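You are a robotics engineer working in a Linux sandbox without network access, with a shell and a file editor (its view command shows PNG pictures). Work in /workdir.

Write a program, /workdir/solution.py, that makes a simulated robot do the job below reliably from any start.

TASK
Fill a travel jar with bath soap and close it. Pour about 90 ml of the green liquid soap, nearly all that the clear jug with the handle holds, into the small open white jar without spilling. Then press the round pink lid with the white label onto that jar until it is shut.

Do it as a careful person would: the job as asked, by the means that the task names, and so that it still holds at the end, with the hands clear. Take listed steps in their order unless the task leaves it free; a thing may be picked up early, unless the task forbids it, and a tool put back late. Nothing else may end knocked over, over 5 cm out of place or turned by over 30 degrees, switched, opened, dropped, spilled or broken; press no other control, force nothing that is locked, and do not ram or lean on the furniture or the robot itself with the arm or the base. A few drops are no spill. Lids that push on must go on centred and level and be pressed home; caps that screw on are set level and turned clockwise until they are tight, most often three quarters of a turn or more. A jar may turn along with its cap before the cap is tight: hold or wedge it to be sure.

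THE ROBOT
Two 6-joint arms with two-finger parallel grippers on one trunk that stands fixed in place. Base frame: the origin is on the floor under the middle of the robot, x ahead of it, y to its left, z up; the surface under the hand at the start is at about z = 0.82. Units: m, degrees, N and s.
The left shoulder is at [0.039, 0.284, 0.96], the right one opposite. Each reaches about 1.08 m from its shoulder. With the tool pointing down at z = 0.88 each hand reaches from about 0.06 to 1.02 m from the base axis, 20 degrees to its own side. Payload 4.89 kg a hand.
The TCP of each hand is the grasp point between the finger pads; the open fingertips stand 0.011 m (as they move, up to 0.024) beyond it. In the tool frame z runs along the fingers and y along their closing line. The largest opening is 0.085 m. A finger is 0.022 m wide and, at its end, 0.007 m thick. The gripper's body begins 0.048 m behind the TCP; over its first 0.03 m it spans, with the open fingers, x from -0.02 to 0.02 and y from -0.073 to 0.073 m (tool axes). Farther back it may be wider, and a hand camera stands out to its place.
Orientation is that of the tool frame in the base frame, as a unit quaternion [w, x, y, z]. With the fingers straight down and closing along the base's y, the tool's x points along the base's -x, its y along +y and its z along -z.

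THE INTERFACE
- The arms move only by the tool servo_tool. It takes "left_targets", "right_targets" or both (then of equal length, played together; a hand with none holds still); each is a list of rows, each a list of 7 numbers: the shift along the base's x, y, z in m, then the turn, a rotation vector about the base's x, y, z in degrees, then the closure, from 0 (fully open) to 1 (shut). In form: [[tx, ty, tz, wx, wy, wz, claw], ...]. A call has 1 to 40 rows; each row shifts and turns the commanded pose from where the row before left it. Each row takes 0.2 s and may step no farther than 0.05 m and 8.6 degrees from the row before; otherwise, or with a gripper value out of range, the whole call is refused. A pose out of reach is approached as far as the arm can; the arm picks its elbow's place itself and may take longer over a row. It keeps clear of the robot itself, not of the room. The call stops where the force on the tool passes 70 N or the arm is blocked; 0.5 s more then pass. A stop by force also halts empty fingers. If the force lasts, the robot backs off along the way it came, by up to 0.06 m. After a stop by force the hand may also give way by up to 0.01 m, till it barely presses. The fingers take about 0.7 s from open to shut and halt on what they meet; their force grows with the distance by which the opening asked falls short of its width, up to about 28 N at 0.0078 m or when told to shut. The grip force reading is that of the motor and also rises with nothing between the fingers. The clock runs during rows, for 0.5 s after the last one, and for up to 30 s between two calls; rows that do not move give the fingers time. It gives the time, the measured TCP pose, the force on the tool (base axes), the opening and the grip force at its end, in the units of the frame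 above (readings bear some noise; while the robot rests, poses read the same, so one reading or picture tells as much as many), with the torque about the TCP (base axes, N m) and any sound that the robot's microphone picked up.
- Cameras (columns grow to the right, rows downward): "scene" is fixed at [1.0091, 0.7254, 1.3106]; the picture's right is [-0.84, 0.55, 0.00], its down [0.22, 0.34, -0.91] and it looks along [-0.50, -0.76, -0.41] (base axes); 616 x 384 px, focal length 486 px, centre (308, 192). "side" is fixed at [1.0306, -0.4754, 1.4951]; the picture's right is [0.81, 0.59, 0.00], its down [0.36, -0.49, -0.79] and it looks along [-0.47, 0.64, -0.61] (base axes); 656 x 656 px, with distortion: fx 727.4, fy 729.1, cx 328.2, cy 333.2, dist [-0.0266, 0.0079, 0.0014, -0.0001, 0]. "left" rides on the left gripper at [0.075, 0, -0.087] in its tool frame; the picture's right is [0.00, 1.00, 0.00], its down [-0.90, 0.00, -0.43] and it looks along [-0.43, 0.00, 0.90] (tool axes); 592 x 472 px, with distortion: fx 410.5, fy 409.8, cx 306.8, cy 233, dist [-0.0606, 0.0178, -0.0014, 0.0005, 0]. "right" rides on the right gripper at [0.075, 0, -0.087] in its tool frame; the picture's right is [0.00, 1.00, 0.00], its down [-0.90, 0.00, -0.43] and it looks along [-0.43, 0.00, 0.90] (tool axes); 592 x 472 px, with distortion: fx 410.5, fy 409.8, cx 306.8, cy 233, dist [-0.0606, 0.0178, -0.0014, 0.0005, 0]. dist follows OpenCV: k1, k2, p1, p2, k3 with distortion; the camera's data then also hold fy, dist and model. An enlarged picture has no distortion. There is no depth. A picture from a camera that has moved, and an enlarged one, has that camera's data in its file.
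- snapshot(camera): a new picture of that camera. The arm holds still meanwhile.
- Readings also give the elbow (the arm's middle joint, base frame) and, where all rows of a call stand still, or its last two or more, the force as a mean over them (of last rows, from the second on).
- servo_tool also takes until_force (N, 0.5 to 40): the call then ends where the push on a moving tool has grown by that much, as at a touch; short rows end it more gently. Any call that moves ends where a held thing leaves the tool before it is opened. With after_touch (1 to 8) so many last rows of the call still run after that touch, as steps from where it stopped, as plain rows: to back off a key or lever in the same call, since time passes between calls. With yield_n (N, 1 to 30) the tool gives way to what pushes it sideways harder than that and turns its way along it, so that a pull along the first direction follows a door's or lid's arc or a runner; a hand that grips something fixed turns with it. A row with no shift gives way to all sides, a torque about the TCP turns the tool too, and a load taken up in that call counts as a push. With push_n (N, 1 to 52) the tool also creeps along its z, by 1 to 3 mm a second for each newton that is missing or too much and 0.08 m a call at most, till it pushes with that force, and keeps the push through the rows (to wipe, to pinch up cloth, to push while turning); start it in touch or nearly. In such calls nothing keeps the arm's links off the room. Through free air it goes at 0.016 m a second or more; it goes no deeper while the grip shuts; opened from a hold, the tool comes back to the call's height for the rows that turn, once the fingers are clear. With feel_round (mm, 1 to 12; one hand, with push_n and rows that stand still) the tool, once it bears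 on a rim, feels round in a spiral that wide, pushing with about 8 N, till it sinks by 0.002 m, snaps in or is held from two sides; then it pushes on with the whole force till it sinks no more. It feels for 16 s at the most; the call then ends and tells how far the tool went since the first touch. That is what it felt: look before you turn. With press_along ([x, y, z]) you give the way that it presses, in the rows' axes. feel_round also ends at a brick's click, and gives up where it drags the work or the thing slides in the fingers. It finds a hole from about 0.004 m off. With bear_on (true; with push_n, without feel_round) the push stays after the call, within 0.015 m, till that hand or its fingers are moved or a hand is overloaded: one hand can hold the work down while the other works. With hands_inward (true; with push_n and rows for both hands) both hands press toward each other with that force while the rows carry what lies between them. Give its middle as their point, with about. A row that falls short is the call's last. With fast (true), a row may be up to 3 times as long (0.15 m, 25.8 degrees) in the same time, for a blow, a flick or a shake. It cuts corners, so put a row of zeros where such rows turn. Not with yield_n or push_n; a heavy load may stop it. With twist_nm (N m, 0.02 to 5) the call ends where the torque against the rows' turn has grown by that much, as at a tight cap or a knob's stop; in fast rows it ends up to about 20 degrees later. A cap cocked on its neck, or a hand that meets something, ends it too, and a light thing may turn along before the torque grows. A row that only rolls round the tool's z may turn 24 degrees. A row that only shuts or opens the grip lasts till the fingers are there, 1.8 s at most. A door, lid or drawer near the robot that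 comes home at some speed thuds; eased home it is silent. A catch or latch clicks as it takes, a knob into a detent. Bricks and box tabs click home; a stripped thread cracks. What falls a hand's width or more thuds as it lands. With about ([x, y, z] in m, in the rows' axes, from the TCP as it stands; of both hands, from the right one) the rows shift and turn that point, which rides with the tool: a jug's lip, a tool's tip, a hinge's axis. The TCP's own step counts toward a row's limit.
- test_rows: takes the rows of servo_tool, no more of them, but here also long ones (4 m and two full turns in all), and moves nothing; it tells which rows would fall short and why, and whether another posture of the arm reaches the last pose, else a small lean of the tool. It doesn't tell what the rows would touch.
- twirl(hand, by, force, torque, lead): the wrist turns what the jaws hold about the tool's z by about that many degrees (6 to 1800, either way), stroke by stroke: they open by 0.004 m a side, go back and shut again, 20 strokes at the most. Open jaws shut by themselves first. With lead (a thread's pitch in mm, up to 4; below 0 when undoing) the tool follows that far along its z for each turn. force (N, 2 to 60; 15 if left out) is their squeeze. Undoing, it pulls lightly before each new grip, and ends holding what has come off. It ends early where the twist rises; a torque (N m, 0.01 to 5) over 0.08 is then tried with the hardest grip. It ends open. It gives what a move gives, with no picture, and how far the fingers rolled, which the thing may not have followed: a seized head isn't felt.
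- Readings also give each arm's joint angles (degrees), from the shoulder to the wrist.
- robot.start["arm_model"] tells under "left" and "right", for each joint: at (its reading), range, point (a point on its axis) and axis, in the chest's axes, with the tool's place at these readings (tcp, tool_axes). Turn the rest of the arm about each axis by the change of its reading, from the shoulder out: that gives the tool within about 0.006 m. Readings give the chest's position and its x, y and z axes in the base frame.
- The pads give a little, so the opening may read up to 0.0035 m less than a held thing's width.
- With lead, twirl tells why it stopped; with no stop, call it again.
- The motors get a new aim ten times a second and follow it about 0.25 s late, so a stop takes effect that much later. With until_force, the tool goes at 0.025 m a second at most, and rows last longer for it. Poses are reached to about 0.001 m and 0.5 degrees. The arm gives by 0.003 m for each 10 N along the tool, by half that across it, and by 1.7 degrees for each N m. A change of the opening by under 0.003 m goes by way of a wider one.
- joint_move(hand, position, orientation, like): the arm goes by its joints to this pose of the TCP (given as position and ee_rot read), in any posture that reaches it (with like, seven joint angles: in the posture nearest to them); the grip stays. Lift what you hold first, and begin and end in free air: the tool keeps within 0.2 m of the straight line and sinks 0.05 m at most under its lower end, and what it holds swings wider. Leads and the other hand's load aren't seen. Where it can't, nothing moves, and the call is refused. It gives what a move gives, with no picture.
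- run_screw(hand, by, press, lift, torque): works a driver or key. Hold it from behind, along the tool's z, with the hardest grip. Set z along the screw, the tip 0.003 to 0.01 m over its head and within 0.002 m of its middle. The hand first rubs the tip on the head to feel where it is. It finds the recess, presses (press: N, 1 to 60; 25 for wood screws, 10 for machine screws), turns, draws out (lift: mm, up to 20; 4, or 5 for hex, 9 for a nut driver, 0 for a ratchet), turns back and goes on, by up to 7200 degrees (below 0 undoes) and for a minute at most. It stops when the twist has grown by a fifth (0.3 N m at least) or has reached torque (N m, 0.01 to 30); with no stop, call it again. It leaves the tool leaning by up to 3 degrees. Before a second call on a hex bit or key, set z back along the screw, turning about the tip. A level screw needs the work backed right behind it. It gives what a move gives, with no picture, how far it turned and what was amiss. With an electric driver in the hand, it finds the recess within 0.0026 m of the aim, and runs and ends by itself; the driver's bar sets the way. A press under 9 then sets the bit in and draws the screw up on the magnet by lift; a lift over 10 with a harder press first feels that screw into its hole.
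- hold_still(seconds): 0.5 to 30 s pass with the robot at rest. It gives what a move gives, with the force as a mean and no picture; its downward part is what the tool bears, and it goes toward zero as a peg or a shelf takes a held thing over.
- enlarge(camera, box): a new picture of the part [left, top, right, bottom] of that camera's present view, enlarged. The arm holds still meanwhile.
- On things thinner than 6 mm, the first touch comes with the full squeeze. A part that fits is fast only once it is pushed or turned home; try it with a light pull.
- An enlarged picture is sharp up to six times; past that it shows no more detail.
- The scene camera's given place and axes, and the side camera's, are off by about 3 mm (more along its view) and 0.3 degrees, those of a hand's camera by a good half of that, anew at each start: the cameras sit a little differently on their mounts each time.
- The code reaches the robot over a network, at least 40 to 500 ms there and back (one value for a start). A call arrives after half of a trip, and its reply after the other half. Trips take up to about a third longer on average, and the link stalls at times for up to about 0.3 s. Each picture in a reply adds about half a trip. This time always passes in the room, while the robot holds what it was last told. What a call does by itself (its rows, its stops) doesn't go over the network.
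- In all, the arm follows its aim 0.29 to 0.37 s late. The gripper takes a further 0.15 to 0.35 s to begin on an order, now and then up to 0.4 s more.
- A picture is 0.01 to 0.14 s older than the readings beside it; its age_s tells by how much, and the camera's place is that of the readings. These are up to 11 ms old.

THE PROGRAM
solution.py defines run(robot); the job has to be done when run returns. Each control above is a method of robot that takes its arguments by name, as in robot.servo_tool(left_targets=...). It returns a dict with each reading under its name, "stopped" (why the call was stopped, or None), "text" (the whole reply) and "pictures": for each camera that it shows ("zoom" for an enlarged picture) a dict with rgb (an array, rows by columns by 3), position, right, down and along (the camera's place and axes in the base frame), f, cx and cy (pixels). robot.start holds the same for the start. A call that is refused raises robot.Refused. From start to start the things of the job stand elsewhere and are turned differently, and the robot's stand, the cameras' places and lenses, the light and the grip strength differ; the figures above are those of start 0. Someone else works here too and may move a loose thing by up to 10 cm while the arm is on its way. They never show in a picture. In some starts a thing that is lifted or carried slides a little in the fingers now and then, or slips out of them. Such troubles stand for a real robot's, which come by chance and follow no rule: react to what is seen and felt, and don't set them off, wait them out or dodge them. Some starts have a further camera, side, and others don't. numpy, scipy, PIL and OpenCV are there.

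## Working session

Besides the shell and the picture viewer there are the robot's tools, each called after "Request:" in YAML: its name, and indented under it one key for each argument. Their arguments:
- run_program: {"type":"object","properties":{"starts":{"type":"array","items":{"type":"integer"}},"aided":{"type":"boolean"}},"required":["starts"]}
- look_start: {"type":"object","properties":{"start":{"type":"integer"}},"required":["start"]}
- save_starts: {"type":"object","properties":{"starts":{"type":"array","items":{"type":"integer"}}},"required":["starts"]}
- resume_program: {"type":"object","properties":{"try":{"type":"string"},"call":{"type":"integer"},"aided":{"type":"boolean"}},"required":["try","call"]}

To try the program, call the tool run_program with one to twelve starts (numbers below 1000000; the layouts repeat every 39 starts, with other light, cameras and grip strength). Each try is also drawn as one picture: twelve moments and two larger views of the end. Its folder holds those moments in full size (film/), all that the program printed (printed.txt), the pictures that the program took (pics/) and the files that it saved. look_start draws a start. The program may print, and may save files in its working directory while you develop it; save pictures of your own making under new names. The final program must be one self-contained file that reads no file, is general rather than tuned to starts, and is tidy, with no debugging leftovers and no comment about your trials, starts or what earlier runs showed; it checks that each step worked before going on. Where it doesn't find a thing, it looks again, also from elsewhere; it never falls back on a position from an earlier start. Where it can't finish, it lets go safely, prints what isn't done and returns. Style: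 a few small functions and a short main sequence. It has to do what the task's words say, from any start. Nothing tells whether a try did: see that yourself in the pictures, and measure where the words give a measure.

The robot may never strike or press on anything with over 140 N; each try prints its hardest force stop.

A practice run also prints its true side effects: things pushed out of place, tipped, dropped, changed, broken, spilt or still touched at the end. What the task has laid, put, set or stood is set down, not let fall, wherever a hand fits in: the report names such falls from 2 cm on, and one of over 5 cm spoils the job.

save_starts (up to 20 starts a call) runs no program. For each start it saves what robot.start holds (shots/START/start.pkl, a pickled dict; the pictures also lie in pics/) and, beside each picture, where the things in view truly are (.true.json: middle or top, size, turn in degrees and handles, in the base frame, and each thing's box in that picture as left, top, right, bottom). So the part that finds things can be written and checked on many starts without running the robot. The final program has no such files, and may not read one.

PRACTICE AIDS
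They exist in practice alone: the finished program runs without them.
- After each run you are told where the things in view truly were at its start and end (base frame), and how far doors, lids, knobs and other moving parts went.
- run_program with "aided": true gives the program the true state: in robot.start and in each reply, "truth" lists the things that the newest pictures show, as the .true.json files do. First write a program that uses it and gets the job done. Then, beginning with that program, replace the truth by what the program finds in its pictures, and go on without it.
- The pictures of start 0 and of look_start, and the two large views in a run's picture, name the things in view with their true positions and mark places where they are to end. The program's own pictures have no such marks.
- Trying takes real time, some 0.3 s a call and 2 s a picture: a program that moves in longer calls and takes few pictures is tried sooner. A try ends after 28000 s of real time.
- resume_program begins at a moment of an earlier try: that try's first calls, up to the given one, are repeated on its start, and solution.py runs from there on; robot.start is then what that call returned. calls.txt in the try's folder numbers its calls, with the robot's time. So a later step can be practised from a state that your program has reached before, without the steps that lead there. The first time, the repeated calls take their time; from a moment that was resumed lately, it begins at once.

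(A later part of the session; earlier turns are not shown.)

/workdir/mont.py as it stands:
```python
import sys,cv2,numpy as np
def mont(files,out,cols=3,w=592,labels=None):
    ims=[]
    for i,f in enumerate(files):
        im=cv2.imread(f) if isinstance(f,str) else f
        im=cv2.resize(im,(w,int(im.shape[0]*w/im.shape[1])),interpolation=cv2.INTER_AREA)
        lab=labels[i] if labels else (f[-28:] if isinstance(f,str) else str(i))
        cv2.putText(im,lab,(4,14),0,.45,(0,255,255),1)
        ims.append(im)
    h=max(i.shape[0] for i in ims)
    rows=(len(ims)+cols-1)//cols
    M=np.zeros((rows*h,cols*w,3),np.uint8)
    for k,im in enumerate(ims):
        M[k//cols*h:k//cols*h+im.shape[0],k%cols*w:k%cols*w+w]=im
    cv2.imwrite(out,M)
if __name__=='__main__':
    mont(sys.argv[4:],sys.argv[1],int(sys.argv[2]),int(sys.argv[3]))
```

```bash
cd /workdir && cat src/d_job.py; cat src/log.py; cat mk.sh mkt.sh lg.sh
```

```text
# ---------------------------------------------------------------- finding and handling things

def survey(hands, *things):
    """Look over the counter from one vantage after another, until all the things are found."""
    found = dict.fromkeys(things)
    for y, lean in ((-0.2, -6), (0.25, -6), (-0.05, 8), (0.15, 8), (0.4, 0), (-0.3, 0)):
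        hand, other = hands if y > 0 else hands[::-1]
        other.park()
        hand.move(pose_with(CAMERA, [0.58, y, COUNTER + 0.52], 180, lean))
        hand.look()
        found = {thing: spot(hand, thing) if pose is None else pose for thing, pose in found.items()}
        missing = [thing.name for thing, pose in found.items() if pose is None]
        if not missing:
            hand.park()
            return found.values()
    raise Trouble(f"the {missing[0]} is nowhere to be seen")


def approach(hand, thing, pose, go_to):
    """Go up to the thing and look again, until it is where it was last seen; gives its pose."""
    for _ in range(3):
        go_to(pose)
        hand.look()
        expected, pose = pose, spot(hand, thing)
        if pose is None:
            break
        if apart(pose, expected) < 0.02:
            return pose
    raise Trouble(f"the {thing.name} is no longer where it was")


def travel(hand, goal, jug):
    """Bring the upright hand to a low goal: straight, so that nothing could fall far, or else over the jug."""
    if hand.pose[2] > COUNTER + LOW + 0.04 or room_beside(jug, np.linspace(hand.pose, goal)) < 0.07:
        hand.move(raised(hand.pose, max(0, COUNTER + HIGH - hand.pose[2])))
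        hand.move(raised(goal, HIGH - LOW))
    hand.move(goal, speed=0.15)


def close_in(hand, thing, pose, jug):
    """Look at the lid or the jar from just above, and search for it if need be; gives its pose, with the hand's yaw."""
    for _ in range(3):
        travel(hand, over(top_grip(hand, thing, pose, jug), LOW), jug)
        pose = np.array([*pose[:2], COUNTER, hand.pose[3], 0])
        seen, quality = fit(hand.look(), thing.match, pose, [0.009, 0.009, 0.008, 0, 0])
        if quality > 0.2 and apart(seen, pose) < 0.008:
            return seen
        pose = approach(hand, thing, pose, lambda pose: hand.move(over(top_grip(hand, thing, pose, jug), HIGH)))
    raise Trouble(f"the {thing.name} is not to be seen from close by")


def set_down(hand, rest, closure):
    """Lower the hand until what it holds stands on the counter, let go and draw back."""
    hand.follow([raised(rest, -0.015)], speed=0.015, until_force=4)
    hand.grip(closure)
    hand.move(backed_off(hand.pose, 0.07), speed=0.1)


def pick_up(hand, thing, pose, jug):
    """Lift the lid or the jar from above."""
    hand.closure = 0.0
    grasp = close_in(hand, thing, pose, jug)
    grasp[2] = top_grip(hand, thing, pose, jug)[2]
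    hand.move(raised(grasp, 0.03), speed=0.1)
    hand.move(grasp, speed=0.025, until_force=10)
    hand.grip(1.0)
    if abs(hand.opening - thing.width) > 0.004:
        raise Trouble(f"the {thing.name} is not between the fingers")
    hand.taken_at.setdefault(thing, grasp)
    hand.move(over(grasp, LOW), speed=0.1)


def put_at(hand, rest, jug):
    travel(hand, over(rest, LOW), jug)
    hand.move(raised(rest, 0.02), speed=0.1)
    set_down(hand, rest, 0.0)


def bring_in_reach(hands, thing, pose, jug, suits):
    """Move the lid or the jar to a bare place on the counter that suits the next step; gives its new pose."""
    hand = hand_for(hands, jug, pose) or hands[1]
    hand.move(pose_with(CAMERA, [0.52, 0, COUNTER + 0.5], 180, 0))
    for place in bare_places(hand.look()):
        if apart(place, jug) > 0.14 and hand_for([hand], jug, pose, place) and suits(place):
            pick_up(hand, thing, pose, jug)
            put_at(hand, top_grip(hand, thing, place, jug), jug)
            hand.park()
            return place
    raise Trouble(f"the {thing.name} is out of reach")


# ---------------------------------------------------------------- pouring

def find_handle(hands, jug):
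    """The jug's pose with the bearing of its handle, as seen from straight above."""
    hand = min(hands, key=lambda hand: apart(hand.shoulder, jug))
    jug = approach(hand, JUG, jug, lambda jug: hand.move(
        max((view_pose(jug, 0.4, 180 + hand.side * swivel, 0) for swivel in (0, 45, 90, 120)), key=hand.reaches)))
    view = hand.zoom(raised(jug, JUG_HEIGHT), 0.11)
    hand.park()
    rough = max((jug + [0, 0, 0, yaw, 0] for yaw in range(0, 360, 2)), key=lambda jug: handle_match(view, jug))
    jug, quality = fit(view, handle_match, rough, [0, 0, 0, 3, 0])
    if quality < 0.3:
        raise Trouble("the jug's handle is not to be seen")
    return jug


def take_jug(hand, held, jug):
    grasp, hand.held, hand.closure = holding(held, jug), held, 0.4
    hand.move(raised(backed_off(grasp, 0.07), 0.05))
    hand.move(backed_off(grasp, 0.07))
    seen, quality = fit(hand.look(), standing_jug_match, jug, [0.015, 0.015, 0, 0, 0])
    if quality < 0.4 or apart(seen, jug) > 0.01:
        raise Trouble("the jug is no longer where it was")
    hand.move(grasp, speed=0.025, until_force=6)
    hand.grip(1.0)
    if not 0.007 < hand.opening < 0.014:
        raise Trouble("the jug's handle is not between the fingers")
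    hand.taken_at[JUG] = grasp


def jug_slipped(hand, view, match):
    """Whether the jug sits otherwise in the fingers than was thought; if so, the hand's note of it is renewed."""
    if hand.opening < 0.004:
        raise Trouble("the jug has slipped out of the fingers")
    _, before = fit(view.ride_with(hand), match, hand.held, [0.003, 0.004, 0.003, 0, 2], HANDLE)
    held, now = fit(view, match, hand.held, [0.025, 0.004, 0.025, 0, 35], HANDLE)
    if now > before + 0.06:
        hand.held = held
    return now > before + 0.06


def hold_for(hand, jug):
    """The hand's pose for that pose of the jug; one that has swung far in the fingers stays tipped on its toe."""
    lean = min(jug[4], hand.held[4] + hand.taken_at[JUG][4] + 12)
    return holding(hand.held, pose_with(TOE, point_of(jug, TOE), jug[3], lean))


def carry(hand, jug, leeway=0.015):
    """Bring the jug to that pose and make up for what it slips in the fingers on the way, up to the leeway."""
    for _ in range(3):
        hand.move(hold_for(hand, jug), point_of(hand.held, BELLY), speed=0.1, spin=30)
        if not jug_slipped(hand, hand.look(), held_jug_match):
            break
        if np.linalg.norm(point_of(hand.held, HANDLE)) > leeway:
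            raise Trouble("the jug has slid far in the fingers")


def take_places(plan, jar):
    """Bring the jug over the jar and the other hand to where it sees both."""
    plan = aim(*plan[:4], jar)
    if not plan:
        raise Trouble("the jar is out of reach")
    plan.watcher.park()
    carry(plan.hand, pouring(jar, plan.heading, READY_TILT))
    plan.watcher.closure = 0.0
    plan.watcher.move(plan.lookout)


def pour(hand, watcher, jar, heading):
    """Tilt the jug by ever smaller steps, until the soap in the jar and that on its way make up the amount."""
    tilt, poured, on_its_way = READY_TILT, 0, 0
    try:
        while poured + on_its_way < WANTED_ML and tilt < LAST_TILT:
            tilt += 8 if tilt < FLOW_TILT else np.clip((WANTED_ML - poured) / 16, 0.6, 2.5)
            hand.move(holding(hand.held, pouring(jar, heading, tilt)), speed=0.05, spin=10)
            view = watcher.zoom(jar[:3] + turn(heading) @ [0.06, 0, 0.1], 0.12)
            if jar_match(view, jar) < 0.02:
                raise Trouble("the jar is no longer under the jug")
            before, poured = poured, soap_in(view, jar, hand.side)
            on_its_way = np.clip(poured - before + 2, 3, 10)
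            jug_slipped(hand, view, jug_match)
    finally:
        for back in (min(tilt, FLOW_TILT), READY_TILT):
            hand.move(holding(hand.held, pouring(jar, heading, back)), point_of(hand.held, LIP), speed=0.05, spin=15)


def fill_jar(hands):
    """Pour the soap into the jar and put the jug back; gives the jug's pose."""
    jug, jar = survey(hands, JUG, JAR)
    jug = find_handle(hands, jug)
    if not plan_pour(hands, jug, jar):
        jar = bring_in_reach(hands, JAR, jar, jug, lambda place: apart(place, jug) > 0.21 and plan_pour(hands, jug, place))
    hand, watcher, held, heading, _ = plan = plan_pour(hands, jug, jar)
    take_jug(hand, held, jug)
    way = [raised(jug, 0.02)]
    try:
        for pose in (raised(jug, 0.06), lifted(jug, heading)):
            carry(hand, pose)
            way.append(pose)
        jar = approach(watcher, JAR, jar, lambda jar: take_places(plan, jar))
        for _ in range(3):
            poured = soap_in(watcher.zoom(raised(jar, JAR_HEIGHT), 0.05), jar, hand.side)
            if poured > WANTED_ML - TOLERANCE_ML:
                print(f"The jar holds about {poured:.0f} ml.")
                return jug
            pour(hand, watcher, jar, heading)
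        raise Trouble("too little soap has come into the jar")
    finally:
        watcher.park()
        if hand.opening > 0.004:
            for pose in reversed(way):
                carry(hand, pose, np.inf)
            set_down(hand, hold_for(hand, jug), 0.4)


# ---------------------------------------------------------------- shutting

def seat_lid(hand, jar):
    """Bring the lid down on the jar, centred and level as the last look shows the two; tells whether it went home."""
    lid = np.array([0, 0, -LID_GRIP, 0, 0])
    lid, quality = fit(hand.view.ride_with(hand), lid_match, lid, [0.012, 0.006, 0.012, 0, 20])
    if quality < 0.5 or abs(lid[4]) > 12:
        raise Trouble("the lid sits askew in the fingers")
    shut = holding(lid, raised(jar, SHUT_HEIGHT - LID_HEIGHT))
    hand.move(raised(shut, 0.022), speed=0.05)
    hand.move(raised(shut, 0.012), speed=0.03)
    pressed = hand.follow([raised(shut, -0.02)], speed=0.006, until_force=22)
    return "snap" in pressed["text"] or hand.pose[2] < shut[2] + 0.001


def press_lid(hand, jar):
    """Press on the lid's middle with the shut fingers, and see that it then sits level and low on the jar."""
    touch = np.array([*jar[:2], COUNTER + SHUT_HEIGHT + FINGERTIP, jar[3], 0])
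    hand.move(raised(touch, 0.02), speed=0.05)
    hand.grip(1.0)
    hand.follow([raised(touch, -0.015)], speed=0.008, until_force=22)
    proud = hand.pose[2] - touch[2]
    hand.closure = 0.0
    hand.move(raised(touch, 0.07), speed=0.08)
    jar, quality = fit(hand.look(), shut_jar_match, jar, [0.008, 0.008, 0.008, 0, 12], SHUT_HEIGHT * UP)
    if abs(proud) > 0.003 or quality < 0.5 or abs(jar[4]) > 3:
        raise Trouble("the lid is not home on the jar")


def turn_lid_over(hands, jug):
    """Take the upturned lid from the side, roll it past upright and let it tip over from its edge."""
    lid, jar = survey(hands, UPTURNED_LID, FULL_JAR)
    if not plan_flip(hands, lid, jar, jug):
        lid = bring_in_reach(hands, UPTURNED_LID, lid, jug, lambda place: plan_flip(hands, place, jar, jug))
    hand, grasp, on_edge = plan_flip(hands, lid, jar, jug)
    hand.move(raised(grasp, HIGH))
    hand.move(raised(grasp, 0.03))
    hand.move(grasp, speed=0.025, until_force=10)
    hand.grip(1.0)
    for pose in (raised(grasp, 0.06), raised(on_edge, 0.03)):
        hand.move(pose, speed=0.1)
    set_down(hand, on_edge, 0.0)


def shut_jar(hands, jug):
    try:
        lid, jar = survey(hands, LID, FULL_JAR)
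    except Trouble:
        turn_lid_over(hands, jug)
        raise Trouble("the lid lay upside down") from None
    if not hand_for(hands, jug, lid, jar):
        lid = bring_in_reach(hands, LID, lid, jug, lambda place: hand_for(hands, jug, place, jar))
    hand = hand_for(hands, jug, lid, jar)
    pick_up(hand, LID, lid, jug)
    try:
        for _ in range(3):
            jar = close_in(hand, FULL_JAR, jar, jug)
            if seat_lid(hand, jar):
                hand.grip(0.0)
                return press_lid(hand, jar)
            hand.move(raised(hand.pose, 0.02), speed=0.03)
        raise Trouble("the lid does not go on")
    finally:
        if hand.closure and hand.opening > 0.065:
            put_at(hand, hand.taken_at[LID], jug)


def put_jar_back(hands, hand, jug):
    pick_up(hand, SHUT_JAR, *survey(hands, SHUT_JAR), jug)
    put_at(hand, hand.taken_at[JAR], jug)
    close_in(hand, SHUT_JAR, hand.taken_at[JAR], jug)


# ---------------------------------------------------------------- the job

def attempt(step, hands, *arguments):
    """Do the step, anew if it goes wrong; whatever comes of it, the hands let go and draw clear."""
    for tries_left in reversed(range(6)):
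        try:
            return step(hands, *arguments)
        except (Trouble, hands[0].robot.Refused) as trouble:
            if not tries_left:
                raise
            print(f"Trying again, as {trouble}.")
        finally:
            for hand in hands:
                if hand.closure == 1.0:
                    hand.grip(0.0 if hand.opening > 0.04 else 0.4)
                hand.park()
                hand.closure = 0.0


def run(robot):
    hands = Hand(robot, "left"), Hand(robot, "right")
    undone = "The jar is neither filled nor shut"
    try:
        jug = attempt(fill_jar, hands)
        undone = "The jar is filled but not shut"
        attempt(shut_jar, hands, jug)
        undone = "The jar is filled and shut, but not back in its place"
        for hand in hands:
            if JAR in hand.taken_at:
                attempt(put_jar_back, hands, hand, jug)
        print("The jar is filled and shut.")
    except (Trouble, robot.Refused) as trouble:
        print(f"{undone}: {trouble}.")


# ================= development logging
import json as _json, time as _time, sys as _sys
np.set_printoptions(precision=4, suppress=True, linewidth=200)
TRUTH = {}
_LOG = open('log.txt', 'w')
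def _log(*a): print(*a, file=_LOG, flush=True)
def _stack(k=2):
    f = _sys._getframe(k); st = []
    while f and f.f_code.co_name not in ('run', 'attempt'):
        if f.f_code.co_name not in ('play', '<lambda>', 'wrapped'): st.append(f.f_code.co_name)
        f = f.f_back
    return '<'.join(st[:3])
class _Logged:
    def __init__(s, robot):
        s._r = robot; s.start = robot.start; s.Refused = robot.Refused; s.n = 0; s.last = robot.start; s.pics = []
        s.note(robot.start, 'start')
    def note(s, r, name):
        for t in r.get('truth') or []: TRUTH[t['name']] = t
        keep = {k: TRUTH.get(k) for k in ('water jug', 'face cream jar', 'lid')}
        for cam in r['pictures']:
            s.pics.append(dict(n=s.n, cam=cam, truth=keep, fresh=[t['name'] for t in r.get('truth') or []], tag=name,
                               pos=list(map(float, r['pictures'][cam]['position'])),
                               hands={h: [s.last[h + '_position'], s.last[h + '_ee_rot'], s.last[h + '_gripper_width']] for h in ('left', 'right')}))
            _json.dump(s.pics, open('piclog.json', 'w'))
    def __getattr__(s, name):
        def call(**kw):
            r = getattr(s._r, name)(**kw); s.n += 1
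            if 'time_s' in r: s.last = r
            st = _stack(); s.note(r, st)
            h = 'left' if 'left_targets' in kw else 'right' if 'right_targets' in kw else kw.get('camera', '')
            line = f'#{s.n} {h[:1]} {st}'
            if 'time_s' in r and h:
                extra = [l[:100] for l in r['text'].split('\n') if not l.startswith(('left_', 'right_', 'chest', 'time_s', 'left joints', 'right joints'))]
                line += f" t={r['time_s']} p={r[h+'_position']} w={r[h+'_gripper_width']} F={r[h+'_wrist_force']} q={[round(q) for q in r[h+'_joint angles'][3:]]} {extra or ''}"
            for t in r.get('truth') or []:
                if t['name'] in ('water jug', 'face cream jar', 'lid'):
                    key = (t['centre'], t['yaw'], t['tilt'])
                    if s.__dict__.get(t['name']) != key:
                        s.__dict__[t['name']] = key; line += f" | {t['name'][-3:]} {key}"
            _log(line)
            return r
        return call
def _trace(name, extra=None):
    inner = globals()[name]
    def wrapped(*a, **k):
        t = _time.process_time(); r = inner(*a, **k)
        _log('   ', name, extra(r, *a) if extra else r, f'({_time.process_time() - t:.1f}s)')
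        return r
    globals()[name] = wrapped
def _held(r, hand, *a):
    out = f"{r} held {(point_of(hand.held, HANDLE) * 1e3).round(1)} {hand.held[4]:.1f}"
    j = TRUTH.get('water jug')
    if j:
        lean = -j['tilt'] - hand.pose[4]
        T = pose_with([.019, 0, .0627], (np.array(j['centre']) - hand.pose[:3]) @ hand.axes, 0, lean)
        out += f" true {(point_of(T, HANDLE) * 1e3).round(1)} {lean:.1f} tilt {j['tilt']}"
    return out
_trace('fit', lambda r, v, m, *a: f'{m.__name__} {r[0]} q={r[1]:.2f}')
_trace('spot', lambda r, h, t: f'{t.name} {r}')
_trace('soap_in', lambda r, v, j, s: f'{r:.1f} rim={jar_match(v, j):.2f}')
_trace('jug_slipped', _held)
_run = run
def run(robot):
    t = _time.process_time()
    _run(_Logged(robot))
    _log('cpu', _time.process_time() - t)
cd /workdir; cat src/a_motion.py src/b_sight.py src/c_plan.py src/d_job.py > solution.py; [ "$1" = final ] || cat src/log.py >> solution.py; python -m py_compile solution.py; wc -l solution.py
# mkt.sh 'body of run' : logged build with another main sequence
cd /workdir; (cat src/a_motion.py src/b_sight.py src/c_plan.py src/d_job.py; printf '\n\ndef run(robot):\n    hands = Hand(robot, "left"), Hand(robot, "right")\n    %s\n' "$1"; cat src/log.py) > solution.py; python -m py_compile solution.py
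# lg.sh run pattern
grep -E "$2" runs/$1/log.txt | grep -vE '^#[0-9]+ . (look|zoom)<[^|]*$' | sed -E 's/q=\[[^]]*\]//; s/follow<//; s/stopped in row/row/; s/the force on the tool changed[^]]*/touch/; s/ \([0-9.]+s\)//' | tr -s ' ' | cut -c1-${3:-200}
```

```bash
cd /workdir && cat src/b_sight.py
```

```text
# ---------------------------------------------------------------- seeing

class View:
    """A picture as four shades, each scaled so that a step of 1 is plain to see."""

    def __init__(self, picture):
        self.lens, self.place = picture, np.array(picture["position"])
        self.axes = np.array([picture[name] for name in ("right", "down", "along")]).T
        red, green, blue = cv2.split(np.log(cv2.GaussianBlur(np.float32(picture["rgb"]), (0, 0), 0.7) + 10))
        self.light, self.pink = green / 0.06, (red - green) / 0.3
        self.green, self.blue = (green - red) / 0.03, (blue - red) / 0.04
        self.blue[green < np.percentile(green, 75) - 0.85] = np.nan

    def ride_with(self, hand):
        """From now on, take points in the frame of that hand."""
        self.place, self.axes = (self.place - hand.pose[:3]) @ hand.axes, hand.axes.T @ self.axes
        return self

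    def pixels(self, points):
        x, y, depth = np.moveaxis((points - self.place) @ self.axes, -1, 0)
        x, y = np.clip([x, y] / np.maximum(depth, 1e-3), -1.5, 1.5)
        k1, k2, p1, p2, k3 = self.lens.get("dist", [0] * 5)
        rr = x * x + y * y
        gain = 1 + rr * (k1 + rr * (k2 + rr * k3)) + 2 * (p1 * y + p2 * x)
        return np.array([self.lens["cx"] + self.lens["f"] * (x * gain + p2 * rr),
                         self.lens["cy"] + self.lens.get("fy", self.lens["f"]) * (y * gain + p1 * rr)])

    def scale(self, points):
        """Pixels to the metre at those points."""
        return self.lens["f"] / np.maximum((points - self.place) @ self.axes[:, 2], 1e-3)

    def beside(self, shade, curve, offsets):
        """The shade along a curve of the room, at each of the offsets to its right as seen from here."""
        pixels = self.pixels(curve)
        du, dv = np.gradient(pixels, axis=1)
        normals = np.array([-dv, du]) / (np.hypot(du, dv) + 1e-9) * self.scale(curve)
        return sample(shade, pixels[:, None] + normals[:, None] * np.reshape(offsets, (-1, 1)))

    def edge(self, shade, curve, widths):
        """How well the shade falls off to the right of the curve, from -1 to 1."""
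        left, right = np.split(self.beside(shade, curve, np.outer([-1, 1], widths)), 2)
        return plainness(left - right).mean()

    def ridge(self, shade, curve, widths):
        """How well the shade falls off to both sides of the curve, from -1 to 1."""
        left, middle, right = np.split(self.beside(shade, curve, np.outer([-1, 0, 1], widths)), 3)
        return plainness(middle - np.maximum(left, right)).mean()


def sample(shade, pixels):
    return ndimage.map_coordinates(shade, pixels[::-1] - 0.5, order=1, cval=np.nan)


def plainness(step):
    return np.tanh(np.where(np.isnan(step), 0, step))


def circle(pose, radius, height=0.0, angles=AROUND):
    return point_of(pose, np.stack(np.broadcast_arrays(radius * np.cos(angles), radius * np.sin(angles), height), -1))


def jug_match(view, jug):
    """The clear jug is bluer than what lies behind it, within the outline of its foot, sides and rim."""
    x, y, z = (view.place - jug[:3]) @ turn(*jug[3:])
    near = np.arccos(min(1, (JUG_FOOT_R + JUG_TAPER * z) / np.hypot(x, y)))
    corners = np.cumsum([0, 2 * near, 2 * near, 2 * (np.pi - near), 2 * near])
    steps = np.linspace(0, corners[-1], 160)
    angles = np.arctan2(y, x) + np.interp(steps, corners, [-near, near, near, 2 * np.pi - near, 2 * np.pi - near])
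    heights = np.interp(steps, corners, [0, 0, JUG_HEIGHT, JUG_HEIGHT, 0])
    return view.edge(view.blue, circle(jug, JUG_FOOT_R + JUG_TAPER * heights, heights, angles), [0.0005, 0.0015, 0.004])


def standing_jug_match(view, jug):
    """While the jug stands, the soap in it is a green disc."""
    return jug_match(view, jug) + view.edge(view.green, circle(jug, 0.043, SOAP_HEIGHT), [0.001, 0.003])


def handle_match(view, jug):
    """From above, the top of the handle is a blue stroke."""
    return view.ridge(view.blue, point_of(jug, HANDLE_LINE), [0.005, 0.008])


def held_jug_match(view, jug):
    """From the hand that holds it, the jug also shows the rounded outlines of the handle's two bends."""
    bends = (point_of(jug, circle(bend, 0.0038, angles=np.linspace(-1.2, 1.2, 15))) for bend in HANDLE_BENDS)
    shades = np.hstack([view.beside(view.blue, bend, [-0.0015, 0.0014, 0.0035]) for bend in bends])
    return jug_match(view, jug) + plainness(shades[::2] - shades[1]).mean(1) @ [0.16, 0.08]


def jar_match(view, jar):
    """The jar's rim is a thin light ring, and within it the counter's speckles do not show."""
    speckles = np.abs(np.diff(sample(view.light, view.pixels(circle(jar, 0.018, JAR_HEIGHT)))))
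    return view.ridge(view.light, circle(jar, JAR_R, JAR_HEIGHT), [0.001, 0.0025]) * (1 - plainness(speckles).mean() ** 2)


def full_jar_match(view, jar):
    return jar_match(view, jar) - view.edge(view.pink, circle(jar, JAR_INNER_R, 0.036), [0.003]) / 2


def lid_match(view, lid):
    """The lid's label is a white disc on pink."""
    return -view.edge(view.pink, circle(lid, LABEL_R, LID_HEIGHT), [0.0003, 0.001, 0.004])


def shut_jar_match(view, jar):
    return lid_match(view, backed_off(jar, SHUT_HEIGHT - LID_HEIGHT))


def upturned_lid_match(view, lid):
    return view.edge(view.pink, circle(lid, LID_R, 0.8 * LID_HEIGHT), [0.001, 0.004])


# Each of a thing's rings has a shade, a height, its radius and the radii of the rings that it stands out from.
Thing = namedtuple("Thing", "name width height match votes rings")
JUG = Thing("jug", 0.2, JUG_HEIGHT, jug_match, 0.42, lambda view: [
    (1.5 * view.blue, JUG_HEIGHT, 0.049, 0.055), (0.3 * view.green, SOAP_HEIGHT, 0.038, 0.049)])
JAR = Thing("jar", 0.064, JAR_HEIGHT, jar_match, 0.25, lambda view: [
    (view.light, JAR_HEIGHT, 0.031, 0.026, 0.035)])
FULL_JAR = Thing("filled jar", 0.064, JAR_HEIGHT, full_jar_match, 0.25, JAR.rings)
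SHUT_JAR = Thing("shut jar", 2 * LID_R, SHUT_HEIGHT, shut_jar_match, 0.45, lambda view: [
    (view.pink, SHUT_HEIGHT, 0.03, 0.018, 0.043)])
LID = Thing("lid", 2 * LID_R, LID_HEIGHT, lid_match, 0.45, lambda view: [
    (view.pink, LID_HEIGHT, 0.03, 0.018, 0.043)])
UPTURNED_LID = Thing("lid", 2 * LID_R, LID_HEIGHT, upturned_lid_match, 0.6, lambda view: [
    (view.pink, LID_HEIGHT, 0.03, 0.043), (view.pink, LID_HEIGHT, 0.018, 0.043)])

GRID_STEP = 0.0015
GRID = np.dstack(np.broadcast_arrays(*np.ogrid[0.4:1.05:GRID_STEP, -0.55:0.6:GRID_STEP], COUNTER))


def ring_votes(view, shade, height, *radii):
    """For each place on the counter, how well a ring of the first radius stands out from rings of the others."""
    flat, votes = sample(shade, view.pixels(GRID + height * UP)), []
    for angle in AROUND[::2]:
        shifts = np.rint(np.outer(radii, [np.cos(angle), np.sin(angle)]) / GRID_STEP).astype(int)
        ring, *others = (np.roll(flat, shift, (0, 1)) for shift in shifts)
        votes.append(plainness(ring - np.max(others, 0)))
    return np.mean(votes, 0)


def fit(view, match, guess, spread, about=np.zeros(3)):
    """The pose that matches best, and how well; the spread bounds its shift and its turn about the riding point."""
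    free, middle = np.diag(spread)[np.nonzero(spread)], np.array([*point_of(guess, about), *guess[3:]])

    def pose(step):
        x, y, z, yaw, lean = middle + step @ free
        return pose_with(about, [x, y, z], yaw, lean)

    best = optimize.differential_evolution(lambda step: -match(view, pose(step)), [(-1, 1)] * len(free), strategy="randtobest1bin",
                                           popsize=20, maxiter=60, tol=0.003, recombination=0.95, polish=False, seed=0)
    return pose(best.x), -best.fun


def spot(hand, thing):
    """The thing's pose if the hand's last look shows it and an enlarged picture bears that out, else None."""
    votes = np.min([ring_votes(hand.view, *ring) for ring in thing.rings(hand.view)], 0)
    peaks = (votes > thing.votes) & (votes == ndimage.maximum_filter(votes, 21))
    for place in GRID[peaks][np.argsort(-votes[peaks])[:3]]:
        view = hand.zoom(place + thing.height * UP, 0.7 * thing.width)
        pose, quality = fit(view, thing.match, np.array([*place, 0, 0]), [0.004, 0.004, 0, 0, 0])
        if quality > 0.35:
            return pose
    return None


def bare_places(view):
    """Poses on the counter with nothing around them, those right before the robot first."""
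    flat = sample(view.blue, view.pixels(GRID))
    room = GRID_STEP * ndimage.distance_transform_edt(np.abs(flat - np.nanmedian(flat)) < 1.2)
    places = GRID[::16, ::16][room[::16, ::16] > 0.07]
    return sorted((np.array([*place, 0, 0]) for place in places), key=lambda place: apart(place, (0.65, 0)))


def soap_in(view, jar, side):
    """The ml in the jar, from where the green begins on its far inner wall; 0 while that is too low to see."""
    x, y, _ = jar[:3] - view.place
    angles, depths = np.arctan2(y, x) + side * np.radians(np.arange(20, 50)), np.arange(0.002, 0.04, 0.0001)
    pink = np.median(sample(view.pink, view.pixels(circle(jar, JAR_INNER_R, JAR_HEIGHT - depths[:, None], angles))), 1)
    green = pink < pink[:20].max() - 0.27
    return np.pi * JAR_INNER_R ** 2 * (JAR_DEPTH - depths[green.argmax()]) * 1e6 if green.any() else 0.0
```

```bash
cd /workdir && ls runs | tail -40; ls runs/012_*5/ runs/012_*5/pics | head -80; cat x1.py x2.py | head -120
```

```text
005_start9
006_start0
006_start1
006_start10
006_start15
006_start17
006_start2
006_start22
006_start3
006_start5
006_start7
007_start1
007_start5
007_start8
008_start0
008_start10
008_start15
008_start2
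008_start21
008_start23
008_start5
008_start7
008_start8
009_start1
009_start23
009_start5
010_start23
010_start5
010_start8
011_start7
012_start0
012_start15
012_start16
012_start23
012_start24
012_start26
012_start4
012_start5
012_start6
012_start8
runs/012_start15/:
calls.txt
film
film.png
log.txt
piclog.json
pics
printed.txt
solution.py

runs/012_start15/pics:
000_left.json
000_left.png
000_right.json
000_right.png
000_scene.json
000_scene.png
000_side.json
000_side.png
003_right.json
003_right.png
004_zoom.json
004_zoom.png
008_left.json
008_left.png
009_zoom.json
009_zoom.png
013_left.json
013_left.png
014_zoom.json
014_zoom.png
015_zoom.json
015_zoom.png
021_left.json
021_left.png
026_left.json
026_left.png
030_left.json
030_left.png
033_left.json
033_left.png
036_right.json
036_right.png
037_zoom.json
037_zoom.png
038_zoom.json
038_zoom.png
040_zoom.json
040_zoom.png
043_zoom.json
043_zoom.png
045_zoom.json
045_zoom.png
047_zoom.json
047_zoom.png
050_zoom.json
050_zoom.png
052_zoom.json
052_zoom.png
055_zoom.json
055_zoom.png
057_zoom.json
057_zoom.png
060_zoom.json
060_zoom.png
062_zoom.json
062_zoom.png
066_zoom.json
066_zoom.png
070_left.json
070_left.png
074_left.json
074_left.png
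077_left.json
077_left.png
086_right.json
086_right.png
087_zoom.json
087_zoom.png
088_zoom.json
import numpy as np
from scipy.spatial.transform import Rotation as R
MODE='@MODE@'
L=open('log.txt','w')
def log(*a): print(*a,file=L,flush=True)
def E(s,*a): return R.from_euler(s,a if len(a)>1 else a[0],degrees=True).as_matrix()
class H:
    def __init__(s,rb,n): s.rb,s.n,s.c,s.T=rb,n,0.,{}; s.read(rb.start)
    def read(s,r):
        for t in r.get('truth') or []: s.T[t['name']]=t
        if s.n+'_ee_rot' in r:
            w,x,y,z=r[s.n+'_ee_rot']; s.A=R.from_quat([x,y,z,w]).as_matrix()*[1,-1,-1]; s.p=np.array(r[s.n+'_position']); s.w=r[s.n+'_gripper_width']; s.r=r
        return r
    def go(s,p,A,v=.15,w=35,**k):
        d=p-s.p; t=R.from_matrix(A@s.A.T).as_rotvec(degrees=True); n=1+int(5*max(np.linalg.norm(d)/v,np.linalg.norm(t)/w))
        rows=[[*(d/n).tolist(),*(t/n).tolist(),s.c]]*n
        for i in range(0,n,40): r=s.read(s.rb.servo_tool(**{s.n+'_targets':rows[i:i+40]},**k))
        return r
    def grip(s,c): s.c=c; s.read(s.rb.servo_tool(**{s.n+'_targets':[[0,0,0,0,0,0,c]]*2}))
    def jug(s):
        j=s.T['water jug']; yaw=j['yaw']+90
        return np.array(j['centre'])-E('Z',yaw)@[.019,0,.0627],yaw,j['tilt']
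    def note(s,tag):
        j=s.T['water jug']; ex=[l[:70] for l in s.r['text'].split('\n') if not l.startswith(('left_','right_','chest','time_s','left joints','right joints'))]
        log(tag,s.r['time_s'],((np.array(j['centre'])-s.p)@s.A*1e3).round(0).tolist(),'tilt',j['tilt'],'yaw',j['yaw'],'z',j['centre'][2],'w',s.w,'f',s.r[s.n+'_finger_force'],ex or '')
def run(rb):
    h=H(rb,'left'); o=H(rb,'right'); o.go(np.array([.42,-.38,1.12]),E('Z',180))
    for grasp in range(6):
        h.go(np.array([*h.p[:2],1.1]),h.A); h.read(rb.snapshot(camera='scene'))
        J,yaw,tilt=h.jug()
        if tilt>5 or J[2]<.8: log('fallen'); return
        Z=E('Z',yaw)
        if MODE=='pinch': A=Z@E('Y',30); p=J+Z@[.077,0,.092]; h.c=.4; A2=A; up=.012
        else:
            s=min((1,-1),key=lambda s:np.cos(np.radians(yaw+s*90)))
            # wrist towards yaw+s*80, camera on top
            b=yaw+s*80+180; A=E('Z',b)@E('Y',-65); A2=E('Z',b)@E('Y',-90); p=J+Z@[.0855,0,.078]; h.c=.7; up=.1
            h.go(h.p,E('Z',270))
        if MODE=='pinch' and grasp==0: h.go(h.p,E('Z',180+((yaw%360)-180)/2))
        h.go(p+A[:,2]*.08+[0,0,.1],A); h.go(p+A[:,2]*.08,A); h.go(p+A[:,2]*.05,A); h.go(p,A,v=.025,until_force=6); h.note('at')
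        h.grip(1.); h.read(rb.snapshot(camera='scene')); h.read(rb.snapshot(camera='left')); h.note('grip')
        h.go(p+[0,0,min(up,.05)],A,v=.1); h.note('lift')
        h.go(p+[0,0,up],A2,v=.1); h.note('lift')
        for k in range(80):
            if h.r['time_s']>260: break
            h.go(p+[.03,.12*(k%2)-.02,up],A2,v=.1); h.note('carry')
            if h.w<.004 or (MODE=='pinch' and h.T['water jug']['foot_top_z'][0]<.8215): break
        h.read(rb.snapshot(camera='scene')); h.read(rb.snapshot(camera='left'))
        h.go(p+[0,0,min(up,.05)],A,v=.1); h.go(p,A,v=.02,until_force=4); h.grip(.4 if MODE=='pinch' else .7); h.go(h.p+A[:,2]*.08,A); h.note('down')
        if h.r['time_s']>260: break

L=open('log.txt','w')
def log(*a): print(*a,file=L,flush=True)
T={}
_read=Hand.read
def read(s,r):
    for t in r.get('truth') or []: T[t['name']]=t
    s.r=r; return _read(s,r)
Hand.read=read
def snap(rb,c):
    for t in rb.snapshot(camera=c).get('truth') or []: T[t['name']]=t
def note(s,tag):
    j=T['water jug']; ex=[l[:70] for l in s.r['text'].split('\n') if not l.startswith(('left_','right_','chest','time_s','left joints','right joints'))]
    log(tag,s.r['time_s'],((np.array(j['centre'])-s.pose[:3])@s.axes*1e3).round(0).tolist(),'tilt',j['tilt'],'yaw',j['yaw'],'z',j['centre'][2],'w',s.opening,'f',s.r[s.name+'_finger_force'],ex or '')
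def run(rb):
    h,o=Hand(rb,'left'),Hand(rb,'right'); o.park()
    while h.r['time_s']<240:
        h.park(); snap(rb,'scene'); j=T['water jug']; yaw=j['yaw']+90
        if j['tilt']>5 or j['centre'][2]<.8: log('fallen'); return
        jug=np.array([*(np.array(j['centre'])-turn(yaw)@[.019,0,.0627]),yaw,0])
        g=holding(pose_with(np.array(GRIP),np.zeros(3),0,-SLANT),jug); h.closure=.4
        h.move(raised(backed_off(g,.07),.05)); h.move(backed_off(g,.07)); h.follow([g],speed=.025,until_force=6); note(h,'at')
        h.grip(1.); snap(rb,'left'); note(h,'grip')
        for k in range(200):
            h.follow([g+[.03*(k>0),.1*(k%2),.015,0,0]],speed=.1); note(h,'carry')
            if h.r['time_s']>240 or T['water jug']['centre'][2]<.887 or T['water jug']['tilt']>12: break
        snap(rb,'left'); h.follow([raised(h.pose,-.015)],speed=.02,until_force=3); h.grip(.4); h.move(backed_off(h.pose,.08)); note(h,'down')
```

```bash
cd /workdir && sh lg.sh 012_start5 '^#(2[5-9]|3[0-6]) |jug_slipped' 260 | head -30; echo; sh lg.sh 012_start0 '^#(2[0-9]|3[0-6]) |jug_slipped' 260 | head -24; for r in 010_start23 010_start5 010_start8; do echo $r; grep -E '^(GRIP|SLANT)' runs/$r/solution.py; awk 'NR<=4 || !/^carry/' runs/$r/log.txt | cut -c1-150 | head -14; done
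```

```text
 jug_slipped False held [0. 0. 0.] -30.0 true [-1.5 1.1 -2. ] -29.9 tilt 0
#25 l move<park t=43.9 p=[0.4191, 0.4599, 1.1192] w=0.0517 F=[-0.2, 0.1, -0.1] 
#26 r move<survey t=47.0 p=[0.6443, -0.1999, 1.2474] w=0.0851 F=[0.6, 0.0, 0.2] 
#29 r move<park t=50.7 p=[0.423, -0.3791, 1.1191] w=0.0851 F=[-0.3, -0.1, 0.0] 
#30 l move<survey t=53.2 p=[0.6447, 0.248, 1.2444] w=0.0852 F=[-0.6, 0.0, -0.3] 
#32 l move<park t=55.9 p=[0.4214, 0.4612, 1.1222] w=0.0852 F=[0.2, -0.1, 0.6] 
#33 r move<survey t=59.6 p=[0.6637, -0.0511, 1.2624] w=0.0851 F=[-0.1, -0.6, 0.4] 
#35 r move<park t=63.6 p=[0.4221, -0.3812, 1.1222] w=0.0851 F=[0.5, 0.8, -0.5] 
#36 l move<survey t=67.3 p=[0.6645, 0.1522, 1.2659] w=0.0852 F=[-0.1, -0.5, 0.5] 

#20 l move<carry t=36.7 p=[0.7807, 0.2618, 0.9714] w=0.0101 F=[0.0, -0.3, -1.5] | jug ([0.74, 0.279, 0.906], -113.0, 37)
 jug_slipped True held [-11.7 1.7 -8.4] -49.9 true [-13.1 -0.1 -10.9] -52.2 tilt 37
#22 l move<carry t=40.1 p=[0.7505, 0.2742, 1.0134] w=0.0101 F=[0.2, 0.2, -1.6] | jug ([0.702, 0.295, 0.954], -114.0, 30)
#23 l look<carry<fill_jar | jug ([0.702, 0.296, 0.953], -114.0, 30)
 jug_slipped True held [-12.7 1.9 -11.3] -55.2 true [-13. 0.5 -13.3] -56.8 tilt 30
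#24 l move<carry t=43.6 p=[0.7426, 0.2771, 0.9827] w=0.0101 F=[0.5, 0.2, -2.5] | jug ([0.694, 0.298, 0.923], -114.0, 30)
 jug_slipped False held [-12.7 1.9 -11.3] -55.2 true [-13. -0.3 -12.6] -57.1 tilt 30
#26 l set_down<fill_jar t=47.8 p=[0.7418, 0.2764, 0.9636] w=0.0101 F=[0.8, -0.2, -1.7] ['row 9 (left hand): touch] | jug ([0.693, 0.298, 0.904], -114.0, 30)
#27 l grip<set_down<fill_jar t=49.8 p=[0.7418, 0.2763, 0.9637] w=0.0508 F=[0.0, -0.7, -0.2] | jug ([0.716, 0.296, 0.894], -102.0, 12)
#28 l move<set_down t=51.4 p=[0.7718, 0.2641, 1.0265] w=0.0508 F=[-0.3, 0.1, 0.8] | jug ([0.736, 0.296, 0.883], -101.0, 0)
#29 l move<park t=57.7 p=[0.4183, 0.4602, 1.1186] w=0.0508 F=[-0.8, -0.8, -0.5] 
#30 r move<survey t=60.1 p=[0.6433, -0.1999, 1.245] w=0.0849 F=[0.5, 0.5, 0.8] 
#33 r move<park t=63.4 p=[0.4216, -0.3807, 1.1201] w=0.0849 F=[0.4, -0.3, -0.7] 
#34 l move<survey t=65.9 p=[0.645, 0.2476, 1.2452] w=0.0854 F=[0.6, -0.2, -0.3] 
 jug_slipped False held [0. 0. 0.] -15.0 true [-3.2 0.4 -1.3] -15.1 tilt 0
 jug_slipped False held [0. 0. 0.] -15.0 true [-2.3 -0.2 -1.3] -15.2 tilt 45
 jug_slipped False held [0. 0. 0.] -15.0 true [-2.3 0.2 -1.9] -15.1 tilt 55
 jug_slipped True held [-5.3 4. -2.1] -14.7 true [-2.8 -0.2 -1.7] -14.8 tilt 63
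 jug_slipped False held [-5.3 4. -2.1] -14.7 true [-2.4 -0.4 -1.5] -15.0 tilt 71
 jug_slipped False held [-5.3 4. -2.1] -14.7 true [-2.5 -0.1 -0.6] -15.3 tilt 74
 jug_slipped False held [-5.3 4. -2.1] -14.7 true [-2.8 0.3 -1.2] -14.8 tilt 76
 jug_slipped False held [-5.3 4. -2.1] -14.7 true [-2.5 0.4 -1.5] -14.9 tilt 79
 jug_slipped False held [-5.3 4. -2.1] -14.7 true [-2.4 0.4 -2.1] -14.8 tilt 81
 jug_slipped False held [-5.3 4. -2.1] -14.7 true [-2.9 0.2 -1.2] -15.0 tilt 84
010_start23
GRIP,SLANT=[.077,0,.092],30
at 12.8 [-35.0, -0.0, -54.0] tilt 0 yaw 0.0 z 0.883 w 0.0512 f 0.1 
grip 14.8 [-35.0, -0.0, -54.0] tilt 0 yaw 0.0 z 0.883 w 0.0096 f 40.0 
carry 16.1 [-35.0, 0.0, -55.0] tilt 0 yaw 0.0 z 0.897 w 0.0096 f 39.3 
carry 18.0 [-35.0, -0.0, -55.0] tilt 0 yaw 0.0 z 0.898 w 0.0096 f 39.9 
down 245.7 [-18.0, -6.0, -140.0] tilt 0 yaw -8.0 z 0.883 w 0.0504 f 0.2 
010_start5
GRIP,SLANT=[.077,0,.092],30
at 13.3 [-35.0, 0.0, -54.0] tilt 0 yaw -165.0 z 0.883 w 0.0511 f 0.1 
grip 15.2 [-34.0, -1.0, -53.0] tilt 0 yaw -165.0 z 0.883 w 0.0097 f 21.5 
carry 16.2 [-34.0, -0.0, -54.0] tilt 0 yaw -165.0 z 0.896 w 0.0097 f 21.9 
carry 18.1 [-31.0, 0.0, -57.0] tilt 3 yaw -165.0 z 0.894 w 0.0097 f 21.6 
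down 52.3 [-22.0, -2.0, -143.0] tilt 0 yaw -165.0 z 0.883 w 0.0512 f 0.0 
at 66.5 [-37.0, -1.0, -55.0] tilt 0 yaw -165.0 z 0.883 w 0.0512 f 0.0 
grip 68.4 [-37.0, 0.0, -55.0] tilt 0 yaw -165.0 z 0.883 w 0.0096 f 22.0 
down 244.5 [-15.0, -12.0, -139.0] tilt 0 yaw -174.0 z 0.883 w 0.0513 f 0.0 
010_start8
GRIP,SLANT=[.077,0,.092],30
at 11.3 [-35.0, 1.0, -53.0] tilt 0 yaw 77.0 z 0.883 w 0.0511 f 0.0 
grip 13.4 [-35.0, 2.0, -53.0] tilt 0 yaw 76.0 z 0.883 w 0.0094 f 20.9 
carry 14.4 [-35.0, 1.0, -53.0] tilt 0 yaw 76.0 z 0.898 w 0.0094 f 20.6 
carry 16.3 [-35.0, 1.0, -54.0] tilt 0 yaw 76.0 z 0.899 w 0.0094 f 20.7 
down 119.3 [-23.0, -1.0, -141.0] tilt 0 yaw 77.0 z 0.883 w 0.0519 f 0.0 
at 130.2 [-36.0, -0.0, -54.0] tilt 0 yaw 77.0 z 0.883 w 0.0519 f 0.0 
grip 132.1 [-36.0, 0.0, -54.0] tilt 0 yaw 77.0 z 0.883 w 0.0098 f 20.6 
down 137.3 [-22.0, 1.0, -145.0] tilt 0 yaw 77.0 z 0.883 w 0.0512 f 0.1 
at 149.1 [-36.0, -1.0, -53.0] tilt 0 yaw 77.0 z 0.883 w 0.0512 f 0.0 
grip 151.2 [-36.0, -1.0, -53.0] tilt 0 yaw 78.0 z 0.883 w 0.0095 f 20.8 
down 214.3 [-21.0, 8.0, -140.0] tilt 0 yaw 81.0 z 0.883 w 0.0504 f 0.0 
at 225.5 [-35.0, -0.0, -53.0] tilt 0 yaw 81.0 z 0.883 w 0.0504 f 0.0 
grip 227.2 [-35.0, -0.0, -53.0] tilt 0 yaw 81.0 z 0.883 w 0.0097 f 20.1 
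down 245.8 [-23.0, 0.0, -138.0] tilt 0 yaw 81.0 z 0.883 w 0.0514 f 0.1 
```

```bash
cd /workdir && python mont.py /tmp/m.png 3 500 runs/012_start15/pics/026_left.png runs/012_start15/pics/030_left.png runs/012_start15/pics/036_right.png runs/012_start15/pics/040_zoom.png runs/012_start15/pics/052_zoom.png runs/012_start15/pics/062_zoom.png
```

```text
(no output)
```

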